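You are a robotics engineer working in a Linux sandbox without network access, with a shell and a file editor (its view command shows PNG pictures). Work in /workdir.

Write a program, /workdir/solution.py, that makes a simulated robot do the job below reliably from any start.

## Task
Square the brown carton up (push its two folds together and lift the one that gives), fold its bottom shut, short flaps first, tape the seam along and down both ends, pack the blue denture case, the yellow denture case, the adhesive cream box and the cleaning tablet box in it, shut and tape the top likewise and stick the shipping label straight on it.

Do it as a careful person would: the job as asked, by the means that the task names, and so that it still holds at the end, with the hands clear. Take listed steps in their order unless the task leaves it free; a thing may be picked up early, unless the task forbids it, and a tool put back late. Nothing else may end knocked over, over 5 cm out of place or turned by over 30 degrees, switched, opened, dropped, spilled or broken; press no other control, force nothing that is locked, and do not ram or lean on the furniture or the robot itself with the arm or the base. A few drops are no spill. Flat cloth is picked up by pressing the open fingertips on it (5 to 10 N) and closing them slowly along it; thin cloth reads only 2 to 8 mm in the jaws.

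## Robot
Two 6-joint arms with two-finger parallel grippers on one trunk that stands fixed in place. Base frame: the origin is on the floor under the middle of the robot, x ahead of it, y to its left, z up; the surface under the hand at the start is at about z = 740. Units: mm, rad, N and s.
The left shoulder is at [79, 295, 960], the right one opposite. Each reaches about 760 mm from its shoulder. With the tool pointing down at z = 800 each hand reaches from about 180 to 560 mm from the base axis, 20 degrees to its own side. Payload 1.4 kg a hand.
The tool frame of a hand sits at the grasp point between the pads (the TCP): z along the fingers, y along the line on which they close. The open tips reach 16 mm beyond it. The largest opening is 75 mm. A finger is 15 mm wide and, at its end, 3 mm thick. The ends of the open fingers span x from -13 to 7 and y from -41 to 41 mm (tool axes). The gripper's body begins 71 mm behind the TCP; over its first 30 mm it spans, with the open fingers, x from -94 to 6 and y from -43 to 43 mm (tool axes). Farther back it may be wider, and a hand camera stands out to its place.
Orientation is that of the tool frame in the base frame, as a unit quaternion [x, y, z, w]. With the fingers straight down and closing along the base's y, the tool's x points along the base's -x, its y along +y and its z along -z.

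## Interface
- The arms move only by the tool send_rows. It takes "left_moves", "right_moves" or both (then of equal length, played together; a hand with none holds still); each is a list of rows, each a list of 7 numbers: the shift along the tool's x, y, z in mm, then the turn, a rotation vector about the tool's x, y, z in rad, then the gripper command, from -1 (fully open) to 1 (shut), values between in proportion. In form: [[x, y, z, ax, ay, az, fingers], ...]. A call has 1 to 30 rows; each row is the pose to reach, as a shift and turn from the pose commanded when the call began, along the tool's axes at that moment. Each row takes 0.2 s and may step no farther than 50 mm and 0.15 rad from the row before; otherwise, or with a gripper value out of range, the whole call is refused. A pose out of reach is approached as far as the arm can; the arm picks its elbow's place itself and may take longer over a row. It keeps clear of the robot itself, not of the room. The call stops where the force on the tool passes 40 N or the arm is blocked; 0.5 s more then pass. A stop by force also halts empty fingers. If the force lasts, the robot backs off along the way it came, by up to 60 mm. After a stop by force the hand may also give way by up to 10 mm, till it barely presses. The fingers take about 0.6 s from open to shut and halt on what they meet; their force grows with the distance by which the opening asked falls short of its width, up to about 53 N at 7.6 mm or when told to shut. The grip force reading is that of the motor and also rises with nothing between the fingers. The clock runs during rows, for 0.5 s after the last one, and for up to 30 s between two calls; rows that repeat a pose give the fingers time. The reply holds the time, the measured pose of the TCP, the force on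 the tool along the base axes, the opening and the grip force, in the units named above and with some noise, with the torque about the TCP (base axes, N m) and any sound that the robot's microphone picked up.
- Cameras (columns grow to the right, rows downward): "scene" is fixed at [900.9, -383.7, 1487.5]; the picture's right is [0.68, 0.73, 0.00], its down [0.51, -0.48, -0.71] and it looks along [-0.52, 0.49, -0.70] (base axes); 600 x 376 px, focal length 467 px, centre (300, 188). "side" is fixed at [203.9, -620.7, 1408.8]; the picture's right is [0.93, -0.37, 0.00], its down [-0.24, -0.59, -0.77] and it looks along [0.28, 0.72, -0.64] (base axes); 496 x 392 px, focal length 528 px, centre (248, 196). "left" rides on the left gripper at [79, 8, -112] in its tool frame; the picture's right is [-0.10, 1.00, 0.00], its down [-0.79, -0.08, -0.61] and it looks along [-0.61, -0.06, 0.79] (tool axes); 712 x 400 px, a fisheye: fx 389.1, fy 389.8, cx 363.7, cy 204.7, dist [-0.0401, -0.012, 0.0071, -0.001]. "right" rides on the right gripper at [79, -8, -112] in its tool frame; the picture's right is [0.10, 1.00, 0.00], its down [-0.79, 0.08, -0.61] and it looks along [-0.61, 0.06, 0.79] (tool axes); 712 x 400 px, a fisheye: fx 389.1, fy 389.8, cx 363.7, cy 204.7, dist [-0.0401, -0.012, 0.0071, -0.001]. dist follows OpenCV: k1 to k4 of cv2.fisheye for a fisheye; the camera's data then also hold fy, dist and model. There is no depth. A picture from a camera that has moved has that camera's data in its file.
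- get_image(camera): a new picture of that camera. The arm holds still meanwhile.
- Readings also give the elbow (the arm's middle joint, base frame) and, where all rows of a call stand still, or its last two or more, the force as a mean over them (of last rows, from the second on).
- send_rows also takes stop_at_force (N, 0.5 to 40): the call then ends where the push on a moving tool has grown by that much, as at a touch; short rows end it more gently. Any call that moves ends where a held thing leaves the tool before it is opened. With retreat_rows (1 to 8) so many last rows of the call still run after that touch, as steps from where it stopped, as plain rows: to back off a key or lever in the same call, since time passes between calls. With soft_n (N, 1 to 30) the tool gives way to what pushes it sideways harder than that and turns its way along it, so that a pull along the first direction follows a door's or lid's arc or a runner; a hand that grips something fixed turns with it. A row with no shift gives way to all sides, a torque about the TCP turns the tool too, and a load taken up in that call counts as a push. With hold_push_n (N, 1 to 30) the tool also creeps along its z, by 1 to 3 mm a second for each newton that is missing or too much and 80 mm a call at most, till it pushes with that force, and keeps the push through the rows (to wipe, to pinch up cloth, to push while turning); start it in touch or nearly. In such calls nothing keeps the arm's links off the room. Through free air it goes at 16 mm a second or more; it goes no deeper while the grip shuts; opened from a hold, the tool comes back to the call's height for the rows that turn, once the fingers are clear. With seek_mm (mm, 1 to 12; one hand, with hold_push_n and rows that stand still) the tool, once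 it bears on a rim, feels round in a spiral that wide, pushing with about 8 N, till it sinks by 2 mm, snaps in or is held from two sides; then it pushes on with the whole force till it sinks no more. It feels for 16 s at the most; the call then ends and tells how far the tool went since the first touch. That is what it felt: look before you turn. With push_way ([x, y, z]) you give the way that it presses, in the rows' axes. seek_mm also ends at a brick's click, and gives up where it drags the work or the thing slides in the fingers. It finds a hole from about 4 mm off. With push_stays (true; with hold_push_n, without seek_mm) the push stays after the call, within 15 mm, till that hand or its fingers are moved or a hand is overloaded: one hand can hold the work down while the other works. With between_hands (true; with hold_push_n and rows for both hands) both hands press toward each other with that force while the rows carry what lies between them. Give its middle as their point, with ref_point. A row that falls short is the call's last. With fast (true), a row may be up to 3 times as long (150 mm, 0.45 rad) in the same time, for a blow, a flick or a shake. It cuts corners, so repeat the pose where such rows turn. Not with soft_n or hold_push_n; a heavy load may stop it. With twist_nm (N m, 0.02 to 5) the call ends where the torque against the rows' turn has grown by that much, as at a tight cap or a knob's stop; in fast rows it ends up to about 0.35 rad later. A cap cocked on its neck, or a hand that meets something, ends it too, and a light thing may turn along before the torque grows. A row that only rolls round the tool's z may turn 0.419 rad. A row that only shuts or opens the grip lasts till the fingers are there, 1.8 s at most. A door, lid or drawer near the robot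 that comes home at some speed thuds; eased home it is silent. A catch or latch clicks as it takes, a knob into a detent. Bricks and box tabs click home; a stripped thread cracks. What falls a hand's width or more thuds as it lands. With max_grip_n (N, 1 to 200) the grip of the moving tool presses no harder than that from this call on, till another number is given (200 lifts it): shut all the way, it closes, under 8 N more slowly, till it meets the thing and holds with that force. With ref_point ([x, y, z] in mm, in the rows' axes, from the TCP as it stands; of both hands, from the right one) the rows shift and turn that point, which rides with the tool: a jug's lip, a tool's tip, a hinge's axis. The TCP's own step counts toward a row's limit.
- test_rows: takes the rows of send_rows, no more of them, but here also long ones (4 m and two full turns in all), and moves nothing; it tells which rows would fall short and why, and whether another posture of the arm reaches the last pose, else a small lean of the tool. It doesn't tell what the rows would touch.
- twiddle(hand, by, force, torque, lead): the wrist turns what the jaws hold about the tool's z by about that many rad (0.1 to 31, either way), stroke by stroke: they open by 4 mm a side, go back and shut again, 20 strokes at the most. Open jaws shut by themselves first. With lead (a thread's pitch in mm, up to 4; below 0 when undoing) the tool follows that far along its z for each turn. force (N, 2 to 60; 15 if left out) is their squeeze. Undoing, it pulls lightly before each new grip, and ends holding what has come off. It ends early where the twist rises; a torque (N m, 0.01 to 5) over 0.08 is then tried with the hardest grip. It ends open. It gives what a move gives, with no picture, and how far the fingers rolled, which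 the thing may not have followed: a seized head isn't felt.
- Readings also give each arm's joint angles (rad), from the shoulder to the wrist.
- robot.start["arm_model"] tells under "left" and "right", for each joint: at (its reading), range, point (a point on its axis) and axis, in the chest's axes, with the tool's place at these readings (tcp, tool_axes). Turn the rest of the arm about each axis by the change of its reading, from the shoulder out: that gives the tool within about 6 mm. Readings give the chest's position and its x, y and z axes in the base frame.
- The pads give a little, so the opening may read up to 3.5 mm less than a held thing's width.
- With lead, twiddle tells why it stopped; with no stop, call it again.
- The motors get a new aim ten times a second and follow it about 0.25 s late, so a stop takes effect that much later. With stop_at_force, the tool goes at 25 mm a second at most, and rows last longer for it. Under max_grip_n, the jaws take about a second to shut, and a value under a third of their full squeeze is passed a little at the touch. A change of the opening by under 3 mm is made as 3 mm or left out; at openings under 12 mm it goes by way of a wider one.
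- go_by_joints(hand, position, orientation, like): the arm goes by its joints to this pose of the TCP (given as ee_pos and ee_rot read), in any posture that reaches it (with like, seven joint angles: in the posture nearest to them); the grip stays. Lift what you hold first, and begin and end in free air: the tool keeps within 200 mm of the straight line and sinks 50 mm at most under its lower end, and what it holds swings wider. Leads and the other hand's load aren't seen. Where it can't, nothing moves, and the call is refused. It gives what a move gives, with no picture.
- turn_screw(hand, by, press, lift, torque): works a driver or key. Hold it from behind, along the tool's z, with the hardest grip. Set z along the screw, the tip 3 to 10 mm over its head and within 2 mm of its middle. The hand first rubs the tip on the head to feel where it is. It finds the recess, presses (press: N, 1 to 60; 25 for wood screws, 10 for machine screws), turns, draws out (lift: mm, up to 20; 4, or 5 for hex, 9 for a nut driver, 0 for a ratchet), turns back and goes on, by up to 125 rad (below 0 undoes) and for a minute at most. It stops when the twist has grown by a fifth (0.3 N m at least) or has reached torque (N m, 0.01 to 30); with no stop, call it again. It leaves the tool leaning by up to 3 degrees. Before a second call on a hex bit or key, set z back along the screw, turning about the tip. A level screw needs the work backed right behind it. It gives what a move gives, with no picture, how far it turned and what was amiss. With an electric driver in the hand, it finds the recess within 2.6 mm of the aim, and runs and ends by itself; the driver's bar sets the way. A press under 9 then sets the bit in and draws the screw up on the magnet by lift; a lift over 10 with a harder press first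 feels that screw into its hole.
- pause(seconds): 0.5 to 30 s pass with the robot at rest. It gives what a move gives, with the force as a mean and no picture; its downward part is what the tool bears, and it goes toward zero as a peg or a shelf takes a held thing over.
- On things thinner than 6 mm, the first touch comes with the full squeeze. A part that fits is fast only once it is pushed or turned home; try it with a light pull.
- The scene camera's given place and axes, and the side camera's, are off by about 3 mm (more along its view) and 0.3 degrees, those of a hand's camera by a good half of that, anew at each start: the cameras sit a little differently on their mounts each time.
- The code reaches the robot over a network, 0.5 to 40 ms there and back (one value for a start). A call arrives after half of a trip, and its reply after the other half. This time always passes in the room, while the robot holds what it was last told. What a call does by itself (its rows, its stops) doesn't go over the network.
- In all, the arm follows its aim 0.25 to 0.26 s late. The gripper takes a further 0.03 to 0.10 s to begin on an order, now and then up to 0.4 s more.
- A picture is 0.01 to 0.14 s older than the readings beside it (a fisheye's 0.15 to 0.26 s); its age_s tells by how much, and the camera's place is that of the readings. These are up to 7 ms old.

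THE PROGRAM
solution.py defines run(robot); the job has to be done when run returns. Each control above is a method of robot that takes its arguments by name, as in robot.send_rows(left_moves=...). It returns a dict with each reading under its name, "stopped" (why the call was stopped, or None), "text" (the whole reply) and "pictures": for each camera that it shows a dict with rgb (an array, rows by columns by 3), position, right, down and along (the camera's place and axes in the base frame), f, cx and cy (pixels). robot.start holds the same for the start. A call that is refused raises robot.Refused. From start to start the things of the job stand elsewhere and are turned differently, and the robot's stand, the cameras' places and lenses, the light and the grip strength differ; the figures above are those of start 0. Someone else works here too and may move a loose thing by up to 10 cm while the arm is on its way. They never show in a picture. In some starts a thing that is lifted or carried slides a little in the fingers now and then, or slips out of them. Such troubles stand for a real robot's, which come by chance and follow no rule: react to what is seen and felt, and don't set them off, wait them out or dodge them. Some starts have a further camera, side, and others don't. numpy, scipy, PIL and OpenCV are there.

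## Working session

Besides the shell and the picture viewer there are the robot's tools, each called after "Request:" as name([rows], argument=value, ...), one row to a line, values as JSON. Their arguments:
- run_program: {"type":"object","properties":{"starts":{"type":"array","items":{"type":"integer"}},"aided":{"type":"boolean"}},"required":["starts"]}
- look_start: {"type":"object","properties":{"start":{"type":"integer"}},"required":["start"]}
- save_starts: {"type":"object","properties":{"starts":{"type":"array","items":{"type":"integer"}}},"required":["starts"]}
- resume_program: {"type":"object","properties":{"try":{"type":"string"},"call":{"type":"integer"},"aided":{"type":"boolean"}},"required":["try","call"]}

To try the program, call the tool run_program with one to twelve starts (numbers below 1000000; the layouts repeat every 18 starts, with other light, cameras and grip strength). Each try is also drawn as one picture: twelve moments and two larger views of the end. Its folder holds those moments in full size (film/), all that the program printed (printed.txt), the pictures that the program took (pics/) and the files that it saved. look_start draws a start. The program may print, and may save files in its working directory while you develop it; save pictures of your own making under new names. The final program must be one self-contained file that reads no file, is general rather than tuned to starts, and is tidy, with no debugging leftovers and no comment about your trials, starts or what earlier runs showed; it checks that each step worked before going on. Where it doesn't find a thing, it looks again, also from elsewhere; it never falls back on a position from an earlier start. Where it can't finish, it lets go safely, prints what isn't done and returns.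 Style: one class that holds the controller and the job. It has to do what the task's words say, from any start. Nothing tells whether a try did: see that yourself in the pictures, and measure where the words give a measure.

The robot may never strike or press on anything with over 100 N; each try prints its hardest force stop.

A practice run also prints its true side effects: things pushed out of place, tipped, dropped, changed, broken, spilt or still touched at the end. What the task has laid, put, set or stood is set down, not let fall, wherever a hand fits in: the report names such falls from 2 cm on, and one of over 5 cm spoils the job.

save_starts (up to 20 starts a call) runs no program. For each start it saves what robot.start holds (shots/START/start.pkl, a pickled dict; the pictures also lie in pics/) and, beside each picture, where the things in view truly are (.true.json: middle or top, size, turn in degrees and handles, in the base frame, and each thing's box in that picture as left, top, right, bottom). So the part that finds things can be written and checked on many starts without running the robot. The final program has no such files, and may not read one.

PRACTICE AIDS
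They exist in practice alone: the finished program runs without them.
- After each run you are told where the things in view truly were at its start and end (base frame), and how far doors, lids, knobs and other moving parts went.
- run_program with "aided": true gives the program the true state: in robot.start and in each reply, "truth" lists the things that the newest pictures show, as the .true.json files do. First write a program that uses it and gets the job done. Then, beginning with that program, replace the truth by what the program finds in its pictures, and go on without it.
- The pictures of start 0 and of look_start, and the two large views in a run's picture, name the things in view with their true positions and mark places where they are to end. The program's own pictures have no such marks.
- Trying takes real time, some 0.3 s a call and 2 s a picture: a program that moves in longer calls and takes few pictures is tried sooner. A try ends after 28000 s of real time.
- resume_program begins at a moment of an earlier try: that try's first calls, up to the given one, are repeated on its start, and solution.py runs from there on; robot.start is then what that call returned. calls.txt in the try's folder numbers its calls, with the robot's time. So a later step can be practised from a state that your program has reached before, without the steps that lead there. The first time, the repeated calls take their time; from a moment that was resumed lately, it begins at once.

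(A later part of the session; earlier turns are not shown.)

Request:
run_program(starts=[290,293,294,298,299,302,288,291,300,303,295,304])

```text
start 290: the program ran to its end; ended at 1359 s after 1002 calls; force stops 0; side effects: none; picture: runs/104_start290/film.png
truly, at the start (base frame, mm): blue denture case middle [592.0, 206.0, 758.0], turned -112.0 degrees; brown carton inside top [325.0, 122.0, 813.0], turned -102.0 degrees; yellow denture case middle [577.0, 57.0, 758.0], turned -8.0 degrees; adhesive cream box middle [374.0, -207.0, 752.0], turned 148.0 degrees; cleaning tablet box middle [511.0, -46.0, 757.0], turned -92.0 degrees; shipping label middle [535.0, -207.0, 815.0], turned -126.0 degrees; brown carton left bottom flap middle [293.0, 154.0, 748.0], turned to 0.0 degrees (shut 90.0, open 0.0); brown carton front bottom flap middle [284.0, 130.0, 742.0], turned to 0.0 degrees (shut 90.0, open 0.0); brown carton left wall middle [371.0, 138.0, 748.0], turned to 2.0 degrees (shut 90.0, open 0.0); brown carton left top flap middle [449.0, 122.0, 748.0], turned to 0.0 degrees (shut 90.0, open 0.0); brown carton back bottom flap middle [255.0, -7.0, 751.0], turned to 0.0 degrees (shut 90.0, open 0.0); brown carton front top flap middle [448.0, 96.0, 742.0], turned to 0.0 degrees (shut 90.0, open 0.0); brown carton back wall middle [337.0, -24.0, 751.0], turned to 178.0 degrees (shut 90.0, open 0.0); brown carton right bottom flap middle [254.0, -32.0, 744.0], turned to -0.0 degrees (shut 90.0, open 0.0); brown carton right wall middle [332.0, -49.0, 744.0], turned to 2.0 degrees (shut 90.0, open 0.0); brown carton back top flap middle [419.0, -41.0, 751.0], turned to 0.0 degrees (shut 90.0, open 0.0)
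truly, at the end (base frame, mm): brown carton middle [369.0, 106.0, 790.0], turned 27.0 degrees; shipping label middle [411.0, 46.0, 840.0], turned -64.0 degrees; brown carton front top flap middle [385.0, 74.0, 838.0], turned to 90.2 degrees (shut 90.0, open 0.0); brown carton right top flap middle [457.0, 69.0, 834.0], turned to 89.9 degrees (shut 90.0, open 0.0); brown carton right wall middle [488.0, 86.0, 790.0], turned to 89.1 degrees (shut 90.0, open 0.0); brown carton back top flap middle [419.0, 11.0, 838.0], turned to 90.1 degrees (shut 90.0, open 0.0); brown carton left top flap middle [347.0, 15.0, 834.0], turned to 89.9 degrees (shut 90.0, open 0.0); red tape gun middle [459.0, 373.0, 769.0], turned 2.0 degrees; brown carton left wall middle [315.0, -1.0, 790.0], turned to 89.1 degrees (shut 90.0, open 0.0); brown carton back wall middle [435.0, -21.0, 790.0], turned to 90.9 degrees (shut 90.0, open 0.0); door lever middle [77.0, 525.0, 1021.0], turned to -0.0 degrees (shut 0.0, open 40.0); carton leaflet middle [751.0, 124.0, 873.0], turned -94.0 degrees
truly, parts that move: brown carton left bottom flap turns from 90 (shut) to 0 (open) degrees: 0 at the start, 0 to 122.4 on the way, 89.7 at the end; brown carton front bottom flap turns from 90 (shut) to 0 (open) degrees: 0 at the start, -42 to 90.3 on the way, 90 at the end; brown carton left wall turns from 90 (shut) to 0 (open) degrees: 2 at the start, 2 to 135 on the way, 89.1 at the end; brown carton left top flap turns from 90 (shut) to 0 (open) degrees: 0 at the start, 0 to 129.3 on the way, 89.9 at the end; brown carton back bottom flap turns from 90 (shut) to 0 (open) degrees: 0 at the start, -40.7 to 90 on the way, 90 at the end; brown carton front top flap turns from 90 (shut) to 0 (open) degrees: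 0 at the start, -41.4 to 90.4 on the way, 90.2 at the end; brown carton back wall turns from 90 (shut) to 0 (open) degrees: 178 at the start, 45 to 178 on the way, 90.9 at the end; brown carton right bottom flap turns from 90 (shut) to 0 (open) degrees: -0 at the start, -0 to 129.8 on the way, 89.7 at the end

start 293: the program ran to its end; ended at 1369 s after 988 calls; force stops 0; side effects: none; picture: runs/104_start293/film.png
truly, at the start (base frame, mm): blue denture case middle [568.0, 219.0, 758.0], turned -82.0 degrees; brown carton inside top [348.0, 178.0, 813.0], turned -86.0 degrees; yellow denture case middle [569.0, 85.0, 758.0], turned 11.0 degrees; adhesive cream box middle [366.0, -171.0, 752.0], turned 144.0 degrees; cleaning tablet box middle [573.0, -31.0, 757.0], turned -102.0 degrees; shipping label middle [530.0, -160.0, 815.0], turned -86.0 degrees; brown carton right bottom flap middle [322.0, 11.0, 744.0], turned to -0.0 degrees (shut 90.0, open 0.0); brown carton left bottom flap middle [308.0, 200.0, 748.0], turned to 0.0 degrees (shut 90.0, open 0.0); brown carton back bottom flap middle [316.0, 35.0, 751.0], turned to 0.0 degrees (shut 90.0, open 0.0); brown carton front bottom flap middle [306.0, 175.0, 742.0], turned to 0.0 degrees (shut 90.0, open 0.0); brown carton right wall middle [402.0, 16.0, 744.0], turned to 2.0 degrees (shut 90.0, open 0.0); brown carton back wall middle [400.0, 41.0, 751.0], turned to 178.0 degrees (shut 90.0, open 0.0); brown carton left wall middle [388.0, 206.0, 748.0], turned to 2.0 degrees (shut 90.0, open 0.0); brown carton right top flap middle [482.0, 22.0, 744.0], turned to -0.0 degrees (shut 90.0, open 0.0); brown carton back top flap middle [484.0, 47.0, 751.0], turned to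 0.0 degrees (shut 90.0, open 0.0); brown carton left top flap middle [468.0, 212.0, 748.0], turned to 0.0 degrees (shut 90.0, open 0.0)
truly, at the end (base frame, mm): brown carton middle [434.0, -21.0, 790.0], turned -152.0 degrees; shipping label middle [404.0, 47.0, 840.0], turned -62.0 degrees; red tape gun middle [419.0, 397.0, 769.0], turned 9.0 degrees; brown carton back top flap middle [382.0, 74.0, 838.0], turned to 90.2 degrees (shut 90.0, open 0.0); brown carton back wall middle [365.0, 106.0, 790.0], turned to 90.2 degrees (shut 90.0, open 0.0); brown carton left top flap middle [453.0, 72.0, 834.0], turned to 89.9 degrees (shut 90.0, open 0.0); brown carton right top flap middle [346.0, 13.0, 834.0], turned to 89.9 degrees (shut 90.0, open 0.0); brown carton front top flap middle [417.0, 11.0, 838.0], turned to 90.1 degrees (shut 90.0, open 0.0); brown carton left wall middle [485.0, 89.0, 790.0], turned to 89.8 degrees (shut 90.0, open 0.0); brown carton right wall middle [314.0, -3.0, 790.0], turned to 89.8 degrees (shut 90.0, open 0.0); door lever middle [9.0, 511.0, 1021.0], turned to -0.0 degrees (shut 0.0, open 40.0); carton leaflet middle [718.0, 205.0, 873.0], turned -86.0 degrees
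truly, parts that move: brown carton right bottom flap turns from 90 (shut) to 0 (open) degrees: -0 at the start, -0 to 124.7 on the way, 89.7 at the end; brown carton left bottom flap turns from 90 (shut) to 0 (open) degrees: 0 at the start, 0 to 125.4 on the way, 89.7 at the end; brown carton back bottom flap turns from 90 (shut) to 0 (open) degrees: 0 at the start, -39.7 to 90 on the way, 90 at the end; brown carton front bottom flap turns from 90 (shut) to 0 (open) degrees: 0 at the start, -40.7 to 90.3 on the way, 90 at the end; brown carton right wall turns from 90 (shut) to 0 (open) degrees: 2 at the start, 2 to 135 on the way, 89.8 at the end; brown carton back wall turns from 90 (shut) to 0 (open) degrees: 178 at the start, 45 to 178 on the way, 90.2 at the end; brown carton left wall turns from 90 (shut) to 0 (open) degrees: 2 at the start, 2 to 135 on the way, 89.8 at the end; brown carton right top flap turns from 90 (shut) to 0 (open) degrees: -0 at the start, -0.1 to 124.1 on the way, 89.9 at the end

start 294: the program ran to its end; ended at 1343 s after 986 calls; force stops 0; side effects: none; picture: runs/104_start294/film.png
truly, at the start (base frame, mm): blue denture case middle [552.0, 335.0, 758.0], turned -96.0 degrees; brown carton inside top [327.0, 265.0, 813.0], turned -93.0 degrees; yellow denture case middle [540.0, 86.0, 758.0], turned -99.0 degrees; adhesive cream box middle [329.0, -118.0, 752.0], turned 128.0 degrees; cleaning tablet box middle [440.0, -116.0, 757.0], turned -7.0 degrees; shipping label middle [540.0, -62.0, 815.0], turned -80.0 degrees; brown carton left bottom flap middle [290.0, 293.0, 748.0], turned to 0.0 degrees (shut 90.0, open 0.0); brown carton front bottom flap middle [285.0, 268.0, 742.0], turned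 to 0.0 degrees (shut 90.0, open 0.0); brown carton left wall middle [370.0, 288.0, 748.0], turned to 2.0 degrees (shut 90.0, open 0.0); brown carton back bottom flap middle [277.0, 128.0, 751.0], turned to 0.0 degrees (shut 90.0, open 0.0); brown carton back wall middle [360.0, 123.0, 751.0], turned to 178.0 degrees (shut 90.0, open 0.0); brown carton left top flap middle [450.0, 283.0, 748.0], turned to 0.0 degrees (shut 90.0, open 0.0); brown carton right bottom flap middle [279.0, 103.0, 744.0], turned to -0.0 degrees (shut 90.0, open 0.0); brown carton front top flap middle [452.0, 258.0, 742.0], turned to 0.0 degrees (shut 90.0, open 0.0); brown carton right wall middle [359.0, 98.0, 744.0], turned to 2.0 degrees (shut 90.0, open 0.0); brown carton back top flap middle [444.0, 118.0, 751.0], turned to 0.0 degrees (shut 90.0, open 0.0)
truly, at the end (base frame, mm): brown carton middle [374.0, 119.0, 790.0], turned 27.0 degrees; shipping label middle [406.0, 57.0, 840.0], turned -62.0 degrees; red tape gun middle [381.0, 508.0, 769.0], turned 8.0 degrees; brown carton front top flap middle [391.0, 87.0, 838.0], turned to 90.3 degrees (shut 90.0, open 0.0); brown carton right top flap middle [462.0, 83.0, 834.0], turned to 89.9 degrees (shut 90.0, open 0.0); brown carton left top flap middle [353.0, 27.0, 834.0], turned to 89.9 degrees (shut 90.0, open 0.0); door lever middle [9.0, 619.0, 1021.0], turned to -0.0 degrees (shut 0.0, open 40.0); brown carton front bottom flap middle [391.0, 87.0, 742.0], turned to 90.0 degrees (shut 90.0, open 0.0); brown carton back top flap middle [424.0, 23.0, 838.0], turned to 90.2 degrees (shut 90.0, open 0.0); brown carton right wall middle [494.0, 100.0, 790.0], turned to 89.8 degrees (shut 90.0, open 0.0); brown carton left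 wall middle [321.0, 11.0, 790.0], turned to 89.8 degrees (shut 90.0, open 0.0); brown carton back wall middle [441.0, -8.0, 790.0], turned to 90.2 degrees (shut 90.0, open 0.0); carton leaflet middle [712.0, 315.0, 873.0], turned -87.0 degrees
truly, parts that move: brown carton left bottom flap turns from 90 (shut) to 0 (open) degrees: 0 at the start, 0 to 121.7 on the way, 89.7 at the end; brown carton front bottom flap turns from 90 (shut) to 0 (open) degrees: 0 at the start, -40.6 to 90.3 on the way, 90 at the end; brown carton left wall turns from 90 (shut) to 0 (open) degrees: 2 at the start, 2 to 135 on the way, 89.8 at the end; brown carton back bottom flap turns from 90 (shut) to 0 (open) degrees: 0 at the start, -40.3 to 90 on the way, 90 at the end; brown carton back wall turns from 90 (shut) to 0 (open) degrees: 178 at the start, 45 to 178 on the way, 90.2 at the end; brown carton left top flap turns from 90 (shut) to 0 (open) degrees: 0 at the start, 0 to 124 on the way, 89.9 at the end; brown carton right bottom flap turns from 90 (shut) to 0 (open) degrees: -0 at the start, -0 to 124.5 on the way, 89.7 at the end; brown carton front top flap turns from 90 (shut) to 0 (open) degrees: 0 at the start, -40.5 to 90.3 on the way, 90.3 at the end

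start 298: the program ran to its end; ended at 1479 s after 1061 calls; force stops 1, the hardest at 40 N; side effects: none; picture: runs/104_start298/film.png
truly, at the start (base frame, mm): blue denture case middle [578.0, 234.0, 758.0], turned 177.0 degrees; brown carton inside top [367.0, 99.0, 813.0], turned -88.0 degrees; yellow denture case middle [598.0, 107.0, 758.0], turned -109.0 degrees; adhesive cream box middle [437.0, -239.0, 752.0], turned -120.0 degrees; cleaning tablet box middle [575.0, -43.0, 757.0], turned -79.0 degrees; shipping label middle [558.0, -181.0, 815.0], turned -111.0 degrees; brown carton back bottom flap middle [331.0, -43.0, 751.0], turned to 0.0 degrees (shut 90.0, open 0.0); brown carton back wall middle [414.0, -39.0, 751.0], turned to 178.0 degrees (shut 90.0, open 0.0); brown carton left bottom flap middle [328.0, 123.0, 748.0], turned to 0.0 degrees (shut 90.0, open 0.0); brown carton front bottom flap middle [325.0, 97.0, 742.0], turned to 0.0 degrees (shut 90.0, open 0.0); brown carton left wall middle [408.0, 125.0, 748.0], turned to 2.0 degrees (shut 90.0, open 0.0); brown carton back top flap middle [498.0, -36.0, 751.0], turned to 0.0 degrees (shut 90.0, open 0.0); brown carton left top flap middle [488.0, 128.0, 748.0], turned to 0.0 degrees (shut 90.0, open 0.0); brown carton front top flap middle [493.0, 103.0, 742.0], turned to 0.0 degrees (shut 90.0, open 0.0); label feeder middle [582.0, -191.0, 777.0], turned -111.0 degrees; red tape gun middle [468.0, 367.0, 769.0], turned 14.0 degrees
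truly, at the end (base frame, mm): brown carton middle [370.0, 106.0, 790.0], turned 26.0 degrees; shipping label middle [406.0, 38.0, 840.0], turned -65.0 degrees; brown carton front top flap middle [385.0, 73.0, 838.0], turned to 90.3 degrees (shut 90.0, open 0.0); red tape gun middle [466.0, 367.0, 769.0], turned 14.0 degrees; brown carton left top flap middle [347.0, 14.0, 834.0], turned to 89.9 degrees (shut 90.0, open 0.0); brown carton right top flap middle [457.0, 68.0, 834.0], turned to 89.9 degrees (shut 90.0, open 0.0); brown carton back top flap middle [418.0, 9.0, 838.0], turned to 90.0 degrees (shut 90.0, open 0.0); brown carton left wall middle [315.0, -2.0, 790.0], turned to 89.6 degrees (shut 90.0, open 0.0); brown carton right wall middle [489.0, 84.0, 790.0], turned to 89.6 degrees (shut 90.0, open 0.0); brown carton back wall middle [433.0, -23.0, 790.0], turned to 90.4 degrees (shut 90.0, open 0.0); door lever middle [58.0, 484.0, 1021.0], turned to -0.0 degrees (shut 0.0, open 40.0)
truly, parts that move: brown carton back bottom flap turns from 90 (shut) to 0 (open) degrees: 0 at the start, -40.3 to 90 on the way, 90 at the end; brown carton back wall turns from 90 (shut) to 0 (open) degrees: 178 at the start, 45 to 178 on the way, 90.4 at the end; brown carton left bottom flap turns from 90 (shut) to 0 (open) degrees: 0 at the start, -0.1 to 119.5 on the way, 89.7 at the end; brown carton front bottom flap turns from 90 (shut) to 0 (open) degrees: 0 at the start, -41.7 to 90.4 on the way, 90.2 at the end; brown carton left wall turns from 90 (shut) to 0 (open) degrees: 2 at the start, 2 to 135 on the way, 89.6 at the end; brown carton back top flap turns from 90 (shut) to 0 (open) degrees: 0 at the start, -40.3 to 90.2 on the way, 90 at the end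; brown carton left top flap turns from 90 (shut) to 0 (open) degrees: 0 at the start, 0 to 125.6 on the way, 89.9 at the end; brown carton front top flap turns from 90 (shut) to 0 (open) degrees: 0 at the start, -40.9 to 90.3 on the way, 90.3 at the end

start 299: the program ran to its end; ended at 1571 s after 1093 calls; force stops 0; side effects: none; picture: runs/104_start299/film.png
truly, at the start (base frame, mm): blue denture case middle [625.0, 256.0, 758.0], turned -80.0 degrees; brown carton inside top [406.0, 208.0, 813.0], turned -84.0 degrees; yellow denture case middle [636.0, 142.0, 758.0], turned -87.0 degrees; adhesive cream box middle [417.0, -96.0, 752.0], turned 42.0 degrees; cleaning tablet box middle [620.0, 37.0, 757.0], turned -95.0 degrees; shipping label middle [598.0, -124.0, 815.0], turned -84.0 degrees; brown carton left bottom flap middle [366.0, 230.0, 748.0], turned to 0.0 degrees (shut 90.0, open 0.0); brown carton front bottom flap middle [365.0, 204.0, 742.0], turned to 0.0 degrees (shut 90.0, open 0.0); brown carton left wall middle [446.0, 238.0, 748.0], turned to 2.0 degrees (shut 90.0, open 0.0); brown carton back bottom flap middle [379.0, 65.0, 751.0], turned to 0.0 degrees (shut 90.0, open 0.0); brown carton left top flap middle [525.0, 246.0, 748.0], turned to 0.0 degrees (shut 90.0, open 0.0); brown carton right bottom flap middle [386.0, 40.0, 744.0], turned to -0.0 degrees (shut 90.0, open 0.0); brown carton back wall middle [463.0, 74.0, 751.0], turned to 178.0 degrees (shut 90.0, open 0.0); brown carton front top flap middle [532.0, 221.0, 742.0], turned to 0.0 degrees (shut 90.0, open 0.0); brown carton right wall middle [465.0, 48.0, 744.0], turned to 2.0 degrees (shut 90.0, open 0.0); red tape gun middle [470.0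, 428.0, 769.0], turned 11.0 degrees
truly, at the end (base frame, mm): brown carton middle [393.0, 105.0, 790.0], turned 24.0 degrees; shipping label middle [421.0, 41.0, 840.0], turned -66.0 degrees; red tape gun middle [470.0, 430.0, 769.0], turned 11.0 degrees; brown carton front top flap middle [407.0, 72.0, 838.0], turned to 90.2 degrees (shut 90.0, open 0.0); brown carton right top flap middle [478.0, 64.0, 834.0], turned to 89.9 degrees (shut 90.0, open 0.0); brown carton right wall middle [511.0, 78.0, 790.0], turned to 89.5 degrees (shut 90.0, open 0.0); brown carton left top flap middle [366.0, 15.0, 834.0], turned to 89.9 degrees (shut 90.0, open 0.0); brown carton back top flap middle [437.0, 6.0, 838.0], turned to 90.1 degrees (shut 90.0, open 0.0); brown carton left wall middle [333.0, 1.0, 790.0], turned to 89.5 degrees (shut 90.0, open 0.0); brown carton back wall middle [451.0, -26.0, 790.0], turned to 90.5 degrees (shut 90.0, open 0.0); door lever middle [57.0, 531.0, 1021.0], turned to -0.0 degrees (shut 0.0, open 40.0); carton leaflet middle [775.0, 246.0, 873.0], turned -84.0 degrees
truly, parts that move: brown carton left bottom flap turns from 90 (shut) to 0 (open) degrees: 0 at the start, 0 to 119.2 on the way, 89.6 at the end; brown carton front bottom flap turns from 90 (shut) to 0 (open) degrees: 0 at the start, -41 to 90.3 on the way, 89.9 at the end; brown carton left wall turns from 90 (shut) to 0 (open) degrees: 2 at the start, 2 to 135 on the way, 89.5 at the end; brown carton back bottom flap turns from 90 (shut) to 0 (open) degrees: 0 at the start, -40 to 89.9 on the way, 89.9 at the end; brown carton left top flap turns from 90 (shut) to 0 (open) degrees: 0 at the start, 0 to 122.5 on the way, 89.9 at the end; brown carton right bottom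 flap turns from 90 (shut) to 0 (open) degrees: -0 at the start, -0 to 130.1 on the way, 89.7 at the end; brown carton back wall turns from 90 (shut) to 0 (open) degrees: 178 at the start, 45 to 178 on the way, 90.5 at the end; brown carton front top flap turns from 90 (shut) to 0 (open) degrees: 0 at the start, -41.1 to 90.3 on the way, 90.2 at the end

start 302: the program ran to its end; ended at 1412 s after 1036 calls; force stops 1, the hardest at 40 N; side effects: none; picture: runs/104_start302/film.png
truly, at the start (base frame, mm): blue denture case middle [584.0, 205.0, 758.0], turned -77.0 degrees; brown carton inside top [361.0, 161.0, 813.0], turned -85.0 degrees; yellow denture case middle [605.0, 84.0, 758.0], turned -87.0 degrees; adhesive cream box middle [484.0, -221.0, 752.0], turned -49.0 degrees; cleaning tablet box middle [604.0, -17.0, 757.0], turned 80.0 degrees; shipping label middle [601.0, -203.0, 815.0], turned -84.0 degrees; brown carton left bottom flap middle [322.0, 183.0, 748.0], turned to 0.0 degrees (shut 90.0, open 0.0); brown carton left wall middle [401.0, 190.0, 748.0], turned to 2.0 degrees (shut 90.0, open 0.0); brown carton front bottom flap middle [320.0, 158.0, 742.0], turned to 0.0 degrees (shut 90.0, open 0.0); brown carton left top flap middle [481.0, 196.0, 748.0], turned to 0.0 degrees (shut 90.0, open 0.0); brown carton front top flap middle [487.0, 171.0, 742.0], turned to 0.0 degrees (shut 90.0, open 0.0); brown carton back bottom flap middle [331.0, 18.0, 751.0], turned to 0.0 degrees (shut 90.0, open 0.0); brown carton back wall middle [415.0, 25.0, 751.0], turned to 178.0 degrees (shut 90.0, open 0.0); brown carton right bottom flap middle [337.0, -6.0, 744.0], turned to -0.0 degrees (shut 90.0, open 0.0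); brown carton right wall middle [417.0, 0.0, 744.0], turned to 2.0 degrees (shut 90.0, open 0.0); brown carton back top flap middle [498.0, 32.0, 751.0], turned to 0.0 degrees (shut 90.0, open 0.0)
truly, at the end (base frame, mm): brown carton middle [367.0, 113.0, 790.0], turned 26.0 degrees; shipping label middle [396.0, 51.0, 840.0], turned -65.0 degrees; red tape gun middle [463.0, 377.0, 769.0], turned 8.0 degrees; brown carton front top flap middle [382.0, 81.0, 838.0], turned to 90.2 degrees (shut 90.0, open 0.0); brown carton left top flap middle [343.0, 21.0, 834.0], turned to 89.9 degrees (shut 90.0, open 0.0); brown carton right top flap middle [453.0, 75.0, 834.0], turned to 89.9 degrees (shut 90.0, open 0.0); brown carton back top flap middle [414.0, 15.0, 838.0], turned to 90.1 degrees (shut 90.0, open 0.0); brown carton left wall middle [311.0, 6.0, 790.0], turned to 89.8 degrees (shut 90.0, open 0.0); brown carton right wall middle [485.0, 90.0, 790.0], turned to 89.8 degrees (shut 90.0, open 0.0); brown carton back wall middle [429.0, -17.0, 790.0], turned to 90.2 degrees (shut 90.0, open 0.0); door lever middle [45.0, 483.0, 1021.0], turned to -0.0 degrees (shut 0.0, open 40.0); carton leaflet middle [766.0, 204.0, 873.0], turned -83.0 degrees
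truly, parts that move: brown carton left bottom flap turns from 90 (shut) to 0 (open) degrees: 0 at the start, 0 to 124.9 on the way, 89.7 at the end; brown carton left wall turns from 90 (shut) to 0 (open) degrees: 2 at the start, 2 to 135 on the way, 89.8 at the end; brown carton front bottom flap turns from 90 (shut) to 0 (open) degrees: 0 at the start, -40.7 to 90.3 on the way, 89.9 at the end; brown carton left top flap turns from 90 (shut) to 0 (open) degrees: 0 at the start, 0 to 111.3 on the way, 89.9 at the end; brown carton front top flap turns from 90 (shut) to 0 (open) degrees: 0 at the start, -40.1 to 90.3 on the way, 90.2 at the end; brown carton back bottom flap turns from 90 (shut) to 0 (open) degrees: 0 at the start, -40.4 to 90 on the way, 90 at the end; brown carton back wall turns from 90 (shut) to 0 (open) degrees: 178 at the start, 45 to 178 on the way, 90.2 at the end; brown carton right bottom flap turns from 90 (shut) to 0 (open) degrees: -0 at the start, -0 to 123.2 on the way, 89.7 at the end

start 288: the program ran to its end; ended at 1542 s after 1071 calls; force stops 0; side effects: none; picture: runs/104_start288/film.png
truly, at the start (base frame, mm): blue denture case middle [627.0, 194.0, 758.0], turned 95.0 degrees; brown carton inside top [423.0, 158.0, 813.0], turned -91.0 degrees; yellow denture case middle [643.0, 62.0, 758.0], turned -94.0 degrees; adhesive cream box middle [455.0, -221.0, 752.0], turned 178.0 degrees; cleaning tablet box middle [374.0, -121.0, 757.0], turned -22.0 degrees; shipping label middle [571.0, -196.0, 815.0], turned -91.0 degrees; brown carton left bottom flap middle [386.0, 184.0, 748.0], turned to 0.0 degrees (shut 90.0, open 0.0); brown carton front bottom flap middle [381.0, 159.0, 742.0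], turned to 0.0 degrees (shut 90.0, open 0.0); brown carton right bottom flap middle [381.0, -7.0, 744.0], turned to -0.0 degrees (shut 90.0, open 0.0); brown carton back bottom flap middle [378.0, 19.0, 751.0], turned to 0.0 degrees (shut 90.0, open 0.0); brown carton right wall middle [461.0, -9.0, 744.0], turned to 2.0 degrees (shut 90.0, open 0.0); brown carton left wall middle [466.0, 182.0, 748.0], turned to 2.0 degrees (shut 90.0, open 0.0); brown carton back wall middle [462.0, 17.0, 751.0], turned to 178.0 degrees (shut 90.0, open 0.0); brown carton right top flap middle [541.0, -10.0, 744.0], turned to -0.0 degrees (shut 90.0, open 0.0); brown carton back top flap middle [545.0, 15.0, 751.0], turned to 0.0 degrees (shut 90.0, open 0.0); brown carton left top flap middle [546.0, 180.0, 748.0], turned to 0.0 degrees (shut 90.0, open 0.0)
truly, at the end (base frame, mm): brown carton middle [387.0, 97.0, 790.0], turned 25.0 degrees; shipping label middle [420.0, 30.0, 840.0], turned -64.0 degrees; brown carton front top flap middle [402.0, 65.0, 838.0], turned to 90.2 degrees (shut 90.0, open 0.0); brown carton left top flap middle [363.0, 7.0, 834.0], turned to 89.9 degrees (shut 90.0, open 0.0); red tape gun middle [515.0, 369.0, 769.0], turned 4.0 degrees; brown carton right top flap middle [474.0, 58.0, 834.0], turned to 89.9 degrees (shut 90.0, open 0.0); brown carton back top flap middle [434.0, 0.0, 838.0], turned to 89.9 degrees (shut 90.0, open 0.0); brown carton left wall middle [331.0, -9.0, 790.0], turned to 89.4 degrees (shut 90.0, open 0.0); brown carton right wall middle [506.0, 73.0, 790.0], turned to 89.4 degrees (shut 90.0, open 0.0); brown carton back wall middle [449.0, -32.0, 790.0], turned to 90.6 degrees (shut 90.0, open 0.0); door lever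 middle [117.0, 522.0, 1021.0], turned to -0.0 degrees (shut 0.0, open 40.0)
truly, parts that move: brown carton left bottom flap turns from 90 (shut) to 0 (open) degrees: 0 at the start, 0 to 126 on the way, 89.7 at the end; brown carton front bottom flap turns from 90 (shut) to 0 (open) degrees: 0 at the start, -41 to 90.4 on the way, 90.1 at the end; brown carton right bottom flap turns from 90 (shut) to 0 (open) degrees: -0 at the start, -0 to 127.5 on the way, 89.7 at the end; brown carton back bottom flap turns from 90 (shut) to 0 (open) degrees: 0 at the start, -40.4 to 89.9 on the way, 89.9 at the end; brown carton right wall turns from 90 (shut) to 0 (open) degrees: 2 at the start, 2 to 135 on the way, 89.4 at the end; brown carton left wall turns from 90 (shut) to 0 (open) degrees: 2 at the start, 2 to 135 on the way, 89.4 at the end; brown carton back wall turns from 90 (shut) to 0 (open) degrees: 178 at the start, 45 to 178 on the way, 90.6 at the end; brown carton right top flap turns from 90 (shut) to 0 (open) degrees: -0 at the start, -0 to 126.7 on the way, 89.9 at the end

start 291: the program ran to its end; ended at 1584 s after 1127 calls; force stops 0; side effects: none; picture: runs/104_start291/film.png
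truly, at the start (base frame, mm): blue denture case middle [545.0, 272.0, 758.0], turned -75.0 degrees; brown carton inside top [306.0, 206.0, 813.0], turned -76.0 degrees; yellow denture case middle [557.0, 115.0, 758.0], turned -71.0 degrees; adhesive cream box middle [379.0, -65.0, 752.0], turned 47.0 degrees; cleaning tablet box middle [660.0, -66.0, 757.0], turned 113.0 degrees; shipping label middle [522.0, -109.0, 815.0], turned -85.0 degrees; brown carton left wall middle [340.0, 241.0, 748.0], turned to 2.0 degrees (shut 90.0, open 0.0); brown carton left bottom flap middle [263.0, 221.0, 748.0], turned to 0.0 degrees (shut 90.0, open 0.0); brown carton front bottom flap middle [265.0, 196.0, 742.0], turned to 0.0 degrees (shut 90.0, open 0.0); brown carton left top flap middle [418.0, 260.0, 748.0], turned to 0.0 degrees (shut 90.0, open 0.0); brown carton front top flap middle [428.0, 237.0, 742.0], turned to 0.0 degrees (shut 90.0, open 0.0); brown carton back wall middle [381.0, 81.0, 751.0], turned to 178.0 degrees (shut 90.0, open 0.0); brown carton back bottom flap middle [299.0, 60.0, 751.0], turned to 0.0 degrees (shut 90.0, open 0.0); brown carton back top flap middle [462.0, 101.0, 751.0], turned to 0.0 degrees (shut 90.0, open 0.0); brown carton right wall middle [387.0, 56.0, 744.0], turned to 2.0 degrees (shut 90.0, open 0.0); brown carton right bottom flap middle [309.0, 37.0, 744.0], turned to -0.0 degrees (shut 90.0, open 0.0)
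truly, at the end (base frame, mm): brown carton middle [368.0, 103.0, 790.0], turned 27.0 degrees; shipping label middle [402.0, 40.0, 840.0], turned -63.0 degrees; red tape gun middle [417.0, 433.0, 769.0], turned 4.0 degrees; brown carton front top flap middle [384.0, 71.0, 838.0], turned to 90.3 degrees (shut 90.0, open 0.0); brown carton right top flap middle [455.0, 67.0, 834.0], turned to 90.0 degrees (shut 90.0, open 0.0); brown carton right wall middle [487.0, 84.0, 790.0], turned to 89.7 degrees (shut 90.0, open 0.0); brown carton left top flap middle [347.0, 11.0, 834.0], turned to 90.0 degrees (shut 90.0, open 0.0); brown carton back top flap middle [418.0, 7.0, 838.0], turned to 90.3 degrees (shut 90.0, open 0.0); brown carton left wall middle [315.0, -5.0, 790.0], turned to 89.7 degrees (shut 90.0, open 0.0); brown carton back wall middle [434.0, -24.0, 790.0], turned to 90.3 degrees (shut 90.0, open 0.0); carton leaflet middle [713.0, 258.0, 873.0], turned -83.0 degrees; door lever middle [-7.0, 556.0, 1021.0], turned to -0.0 degrees (shut 0.0, open 40.0); label feeder middle [527.0, -95.0, 777.0], turned -67.0 degrees
truly, parts that move: brown carton left wall turns from 90 (shut) to 0 (open) degrees: 2 at the start, 2 to 135 on the way, 89.7 at the end; brown carton left bottom flap turns from 90 (shut) to 0 (open) degrees: 0 at the start, 0 to 123.8 on the way, 89.7 at the end; brown carton front bottom flap turns from 90 (shut) to 0 (open) degrees: 0 at the start, -40.8 to 90.3 on the way, 90 at the end; brown carton left top flap turns from 90 (shut) to 0 (open) degrees: 0 at the start, 0 to 128.9 on the way, 90 at the end; brown carton front top flap turns from 90 (shut) to 0 (open) degrees: 0 at the start, -40.1 to 90.3 on the way, 90.3 at the end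; brown carton back wall turns from 90 (shut) to 0 (open) degrees: 178 at the start, 45 to 178 on the way, 90.3 at the end; brown carton back bottom flap turns from 90 (shut) to 0 (open) degrees: 0 at the start, -40.8 to 90 on the way, 90 at the end; brown carton back top flap turns from 90 (shut) to 0 (open) degrees: 0 at the start, -40.4 to 90.3 on the way, 90.3 at the end

start 300: the program ran to its end; ended at 1469 s after 1055 calls; force stops 0; side effects: none; picture: runs/104_start300/film.png
truly, at the start (base frame, mm): brown carton middle [288.0, 381.0, 742.0], turned -59.0 degrees; blue denture case middle [419.0, 524.0, 758.0], turned -60.0 degrees; brown carton inside top [252.0, 359.0, 813.0], turned -59.0 degrees; yellow denture case middle [497.0, 419.0, 758.0], turned -50.0 degrees; adhesive cream box middle [444.0, 98.0, 752.0], turned -81.0 degrees; cleaning tablet box middle [572.0, 327.0, 757.0], turned 71.0 degrees; shipping label middle [563.0, 124.0, 815.0], turned -70.0 degrees; red tape gun middle [197.0, 561.0, 769.0], turned 45.0 degrees; brown carton left wall middle [275.0, 402.0, 748.0], turned to 2.0 degrees (shut 90.0, open 0.0); brown carton left bottom flap middle [206.0, 361.0, 748.0], turned to 0.0 degrees (shut 90.0, open 0.0); brown carton left top flap middle [343.0, 444.0, 748.0], turned to 0.0 degrees (shut 90.0, open 0.0); brown carton front bottom flap middle [216.0, 337.0, 742.0], turned to 0.0 degrees (shut 90.0, open 0.0); brown carton front top flap middle [359.0, 424.0, 742.0], turned to 0.0 degrees (shut 90.0, open 0.0); door lever middle [-189.0, 413.0, 1021.0], turned to -0.0 degrees (shut 0.0, open 40.0); brown carton back wall middle [360.0, 261.0, 751.0], turned to 178.0 degrees (shut 90.0,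 open 0.0); brown carton back bottom flap middle [289.0, 218.0, 751.0], turned to 0.0 degrees (shut 90.0, open 0.0)
truly, at the end (base frame, mm): brown carton middle [360.0, 256.0, 790.0], turned 24.0 degrees; shipping label middle [385.0, 189.0, 840.0], turned -67.0 degrees; red tape gun middle [198.0, 565.0, 769.0], turned 47.0 degrees; brown carton front top flap middle [374.0, 224.0, 838.0], turned to 90.2 degrees (shut 90.0, open 0.0); brown carton left top flap middle [333.0, 166.0, 834.0], turned to 89.9 degrees (shut 90.0, open 0.0); brown carton left wall middle [300.0, 152.0, 790.0], turned to 89.8 degrees (shut 90.0, open 0.0); brown carton back top flap middle [403.0, 157.0, 838.0], turned to 90.0 degrees (shut 90.0, open 0.0); brown carton right top flap middle [445.0, 215.0, 834.0], turned to 89.9 degrees (shut 90.0, open 0.0); brown carton back wall middle [418.0, 125.0, 790.0], turned to 90.2 degrees (shut 90.0, open 0.0); door lever middle [-189.0, 413.0, 1021.0], turned to -0.0 degrees (shut 0.0, open 40.0); carton leaflet middle [592.0, 571.0, 873.0], turned -48.0 degrees
truly, parts that move: brown carton left wall turns from 90 (shut) to 0 (open) degrees: 2 at the start, 2 to 135 on the way, 89.8 at the end; brown carton left bottom flap turns from 90 (shut) to 0 (open) degrees: 0 at the start, 0 to 121.8 on the way, 89.7 at the end; brown carton left top flap turns from 90 (shut) to 0 (open) degrees: 0 at the start, 0 to 131.7 on the way, 89.9 at the end; brown carton front bottom flap turns from 90 (shut) to 0 (open) degrees: 0 at the start, -41.1 to 90.3 on the way, 90.2 at the end; brown carton front top flap turns from 90 (shut) to 0 (open) degrees: 0 at the start, -40.2 to 90.4 on the way, 90.2 at the end; door lever turns from 0 (shut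) to 40 (open) degrees: -0 at the start, -0 to -0 on the way, -0 at the end; brown carton back wall turns from 90 (shut) to 0 (open) degrees: 178 at the start, 45 to 178 on the way, 90.2 at the end; brown carton back bottom flap turns from 90 (shut) to 0 (open) degrees: 0 at the start, -40.7 to 89.6 on the way, 89.5 at the end

start 303: the program ran to its end; ended at 262 s after 196 calls; force stops 0; side effects: none; picture: runs/104_start303/film.png
truly, at the start (base frame, mm): blue denture case middle [500.0, 223.0, 758.0], turned -108.0 degrees; brown carton inside top [260.0, 135.0, 813.0], turned -83.0 degrees; yellow denture case middle [506.0, 123.0, 758.0], turned 10.0 degrees; adhesive cream box middle [371.0, -131.0, 752.0], turned 11.0 degrees; cleaning tablet box middle [504.0, -69.0, 757.0], turned 49.0 degrees; shipping label middle [497.0, -210.0, 815.0], turned -112.0 degrees; brown carton left top flap middle [378.0, 174.0, 748.0], turned to 0.0 degrees (shut 90.0, open 0.0); brown carton left wall middle [299.0, 165.0, 748.0], turned to 2.0 degrees (shut 90.0, open 0.0); brown carton front top flap middle [385.0, 150.0, 742.0], turned to 0.0 degrees (shut 90.0, open 0.0); brown carton left bottom flap middle [219.0, 155.0, 748.0], turned to 0.0 degrees (shut 90.0, open 0.0); red tape gun middle [355.0, 354.0, 769.0], turned 4.0 degrees; brown carton front bottom flap middle [218.0, 130.0, 742.0], turned to 0.0 degrees (shut 90.0, open 0.0); brown carton back top flap middle [402.0, 11.0, 751.0], turned to 0.0 degrees (shut 90.0, open 0.0); brown carton back wall middle [318.0, 1.0, 751.0], turned to 178.0 degrees (shut 90.0, open 0.0); brown carton right top flap middle [401.0, -15.0, 744.0], turned to -0.0 degrees (shut 90.0,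 open 0.0); brown carton right wall middle [322.0, -24.0, 744.0], turned to 2.0 degrees (shut 90.0, open 0.0)
truly, at the end (base frame, mm): brown carton middle [301.0, 231.0, 742.0], turned -83.0 degrees; blue denture case middle [500.0, 223.0, 758.0], turned -108.0 degrees; brown carton inside top [259.0, 226.0, 813.0], turned -83.0 degrees; yellow denture case middle [506.0, 123.0, 758.0], turned 10.0 degrees; adhesive cream box middle [371.0, -131.0, 752.0], turned 11.0 degrees; cleaning tablet box middle [504.0, -69.0, 757.0], turned 49.0 degrees; shipping label middle [497.0, -210.0, 815.0], turned -112.0 degrees; brown carton left bottom flap middle [219.0, 247.0, 748.0], turned to 0.0 degrees (shut 90.0, open 0.0); brown carton left wall middle [298.0, 256.0, 748.0], turned to 2.0 degrees (shut 90.0, open 0.0); brown carton front bottom flap middle [218.0, 221.0, 742.0], turned to 0.0 degrees (shut 90.0, open 0.0); brown carton back bottom flap middle [234.0, 82.0, 751.0], turned to 0.0 degrees (shut 90.0, open 0.0); brown carton right bottom flap middle [241.0, 58.0, 744.0], turned to -0.0 degrees (shut 90.0, open 0.0); brown carton back wall middle [317.0, 92.0, 751.0], turned to 178.0 degrees (shut 90.0, open 0.0); brown carton right wall middle [320.0, 67.0, 744.0], turned to 2.0 degrees (shut 90.0, open 0.0); brown carton left top flap middle [377.0, 265.0, 748.0], turned to 0.4 degrees (shut 90.0, open 0.0); brown carton front top flap middle [384.0, 240.0, 742.0], turned to 0.0 degrees (shut 90.0, open 0.0)
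truly, parts that move: brown carton left top flap turns from 90 (shut) to 0 (open) degrees: 0 at the start, 0 to 0.4 on the way, 0.4 at the end; brown carton left wall turns from 90 (shut) to 0 (open) degrees: 2 at the start, 2 to 2 on the way, 2 at the end; brown carton front top flap turns from 90 (shut) to 0 (open) degrees: 0 at the start, 0 to 0 on the way, 0 at the end; brown carton left bottom flap turns from 90 (shut) to 0 (open) degrees: 0 at the start, 0 to 0 on the way, 0 at the end; brown carton front bottom flap turns from 90 (shut) to 0 (open) degrees: 0 at the start, 0 to 0 on the way, 0 at the end; brown carton back top flap turns from 90 (shut) to 0 (open) degrees: 0 at the start, 0 to 0 on the way, 0 at the end; brown carton back wall turns from 90 (shut) to 0 (open) degrees: 178 at the start, 178 to 178 on the way, 178 at the end; brown carton right top flap turns from 90 (shut) to 0 (open) degrees: -0 at the start, -0 to -0 on the way, -0 at the end
Not done, as the left arm finds no way: squaring the carton, laying the tape gun ready, standing the carton on end, shutting and taping its bottom, turning it over, packing it, shutting and taping its top, sticking the label on

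start 295: the program ran to its end; ended at 1578 s after 1131 calls; force stops 0; side effects: none; picture: runs/104_start295/film.png
truly, at the start (base frame, mm): blue denture case middle [660.0, 177.0, 758.0], turned 103.0 degrees; brown carton inside top [397.0, 88.0, 813.0], turned -77.0 degrees; yellow denture case middle [657.0, -69.0, 758.0], turned -80.0 degrees; adhesive cream box middle [512.0, -220.0, 752.0], turned -176.0 degrees; cleaning tablet box middle [394.0, -278.0, 757.0], turned -178.0 degrees; shipping label middle [666.0, -229.0, 815.0], turned -113.0 degrees; brown carton left bottom flap middle [355.0, 103.0, 748.0], turned to 0.0 degrees (shut 90.0, open 0.0); brown carton front bottom flap middle [357.0, 78.0, 742.0], turned to 0.0 degrees (shut 90.0, open 0.0); brown carton left wall middle [432.0, 122.0, 748.0], turned to 2.0 degrees (shut 90.0, open 0.0); brown carton left top flap middle [510.0, 140.0, 748.0], turned to 0.0 degrees (shut 90.0, open 0.0); brown carton back bottom flap middle [388.0, -58.0, 751.0], turned to 0.0 degrees (shut 90.0, open 0.0); brown carton front top flap middle [520.0, 116.0, 742.0], turned to 0.0 degrees (shut 90.0, open 0.0); brown carton back wall middle [470.0, -39.0, 751.0], turned to 178.0 degrees (shut 90.0, open 0.0); brown carton right bottom flap middle [398.0, -82.0, 744.0], turned to -0.0 degrees (shut 90.0, open 0.0); door lever middle [148.0, 471.0, 1021.0], turned to -0.0 degrees (shut 0.0, open 40.0); red tape gun middle [519.0, 323.0, 769.0], turned 3.0 degrees
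truly, at the end (base frame, mm): brown carton middle [411.0, 63.0, 790.0], turned 21.0 degrees; shipping label middle [437.0, -3.0, 840.0], turned -68.0 degrees; brown carton front top flap middle [424.0, 29.0, 838.0], turned to 90.3 degrees (shut 90.0, open 0.0); brown carton right top flap middle [494.0, 18.0, 834.0], turned to 90.0 degrees (shut 90.0, open 0.0); brown carton left top flap middle [380.0, -26.0, 834.0], turned to 90.0 degrees (shut 90.0, open 0.0); red tape gun middle [515.0, 325.0, 769.0], turned 3.0 degrees; brown carton back top flap middle [450.0, -38.0, 838.0], turned to 90.3 degrees (shut 90.0, open 0.0); brown carton right wall middle [527.0, 31.0, 790.0], turned to 89.8 degrees (shut 90.0, open 0.0); brown carton left wall middle [347.0, -39.0, 790.0], turned to 89.8 degrees (shut 90.0, open 0.0); brown carton back wall middle [463.0, -71.0, 790.0], turned to 90.2 degrees (shut 90.0, open 0.0); door lever middle [148.0, 471.0, 1021.0], turned to -0.0 degrees (shut 0.0, open 40.0); carton leaflet middle [820.0, 106.0, 873.0], turned -92.0 degrees
truly, parts that move: brown carton left bottom flap turns from 90 (shut) to 0 (open) degrees: 0 at the start, 0 to 126.5 on the way, 89.7 at the end; brown carton front bottom flap turns from 90 (shut) to 0 (open) degrees: 0 at the start, -40.8 to 90.3 on the way, 90 at the end; brown carton left wall turns from 90 (shut) to 0 (open) degrees: 2 at the start, 2 to 135 on the way, 89.8 at the end; brown carton left top flap turns from 90 (shut) to 0 (open) degrees: 0 at the start, 0 to 124.6 on the way, 90 at the end; brown carton back bottom flap turns from 90 (shut) to 0 (open) degrees: 0 at the start, -40 to 90 on the way, 90 at the end; brown carton front top flap turns from 90 (shut) to 0 (open)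 degrees: 0 at the start, -40.3 to 90.3 on the way, 90.3 at the end; brown carton back wall turns from 90 (shut) to 0 (open) degrees: 178 at the start, 45 to 178 on the way, 90.2 at the end; brown carton right bottom flap turns from 90 (shut) to 0 (open) degrees: -0 at the start, -0 to 123.5 on the way, 89.7 at the end

start 304: the program ran to its end; ended at 1385 s after 1007 calls; force stops 0; side effects: none; picture: runs/104_start304/film.png
truly, at the start (base frame, mm): blue denture case middle [597.0, 158.0, 758.0], turned 160.0 degrees; brown carton inside top [383.0, 145.0, 813.0], turned -97.0 degrees; yellow denture case middle [586.0, 47.0, 758.0], turned -73.0 degrees; adhesive cream box middle [305.0, -203.0, 752.0], turned -29.0 degrees; cleaning tablet box middle [580.0, -84.0, 757.0], turned -94.0 degrees; shipping label middle [499.0, -221.0, 815.0], turned -97.0 degrees; brown carton left bottom flap middle [349.0, 174.0, 748.0], turned to 0.0 degrees (shut 90.0, open 0.0); brown carton front bottom flap middle [342.0, 150.0, 742.0], turned to 0.0 degrees (shut 90.0, open 0.0); brown carton left wall middle [428.0, 165.0, 748.0], turned to 2.0 degrees (shut 90.0, open 0.0); brown carton left top flap middle [507.0, 156.0, 748.0], turned to 0.0 degrees (shut 90.0, open 0.0); brown carton back bottom flap middle [326.0, 11.0, 751.0], turned to 0.0 degrees (shut 90.0, open 0.0); brown carton front top flap middle [508.0, 131.0, 742.0], turned to 0.0 degrees (shut 90.0, open 0.0); red tape gun middle [493.0, 346.0, 769.0], turned -2.0 degrees; brown carton back wall middle [409.0, 1.0, 751.0], turned to 178.0 degrees (shut 90.0, open 0.0); brown carton right bottom flap middle [327.0, -15.0, 744.0], turned to -0.0 degrees (shut 90.0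, open 0.0); brown carton right wall middle [406.0, -24.0, 744.0], turned to 2.0 degrees (shut 90.0, open 0.0)
truly, at the end (base frame, mm): brown carton middle [377.0, 110.0, 790.0], turned 28.0 degrees; shipping label middle [411.0, 50.0, 840.0], turned -61.0 degrees; brown carton front top flap middle [393.0, 78.0, 838.0], turned to 90.3 degrees (shut 90.0, open 0.0); brown carton right top flap middle [466.0, 75.0, 834.0], turned to 90.0 degrees (shut 90.0, open 0.0); brown carton right wall middle [497.0, 92.0, 790.0], turned to 88.7 degrees (shut 90.0, open 0.0); brown carton back top flap middle [429.0, 16.0, 838.0], turned to 89.8 degrees (shut 90.0, open 0.0); brown carton left top flap middle [357.0, 19.0, 834.0], turned to 90.0 degrees (shut 90.0, open 0.0); red tape gun middle [490.0, 349.0, 769.0], turned -2.0 degrees; brown carton back wall middle [446.0, -16.0, 790.0], turned to 91.3 degrees (shut 90.0, open 0.0); brown carton left wall middle [325.0, 2.0, 790.0], turned to 88.7 degrees (shut 90.0, open 0.0); door lever middle [112.0, 536.0, 1021.0], turned to -0.0 degrees (shut 0.0, open 40.0); carton leaflet middle [752.0, 102.0, 873.0], turned -97.0 degrees
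truly, parts that move: brown carton left bottom flap turns from 90 (shut) to 0 (open) degrees: 0 at the start, 0 to 127 on the way, 89.6 at the end; brown carton front bottom flap turns from 90 (shut) to 0 (open) degrees: 0 at the start, -41.9 to 90.4 on the way, 90.1 at the end; brown carton left wall turns from 90 (shut) to 0 (open) degrees: 2 at the start, 2 to 135 on the way, 88.7 at the end; brown carton left top flap turns from 90 (shut) to 0 (open) degrees: 0 at the start, 0 to 128.8 on the way, 90 at the end; brown carton back bottom flap turns from 90 (shut) to 0 (open) degrees: 0 at the start, -39.2 to 89.9 on the way, 89.9 at the end; brown carton front top flap turns from 90 (shut) to 0 (open) degrees: 0 at the start, -41.7 to 90.4 on the way, 90.3 at the end; brown carton back wall turns from 90 (shut) to 0 (open) degrees: 178 at the start, 45 to 178 on the way, 91.3 at the end; brown carton right bottom flap turns from 90 (shut) to 0 (open) degrees: -0 at the start, -0 to 126.7 on the way, 89.7 at the end
```

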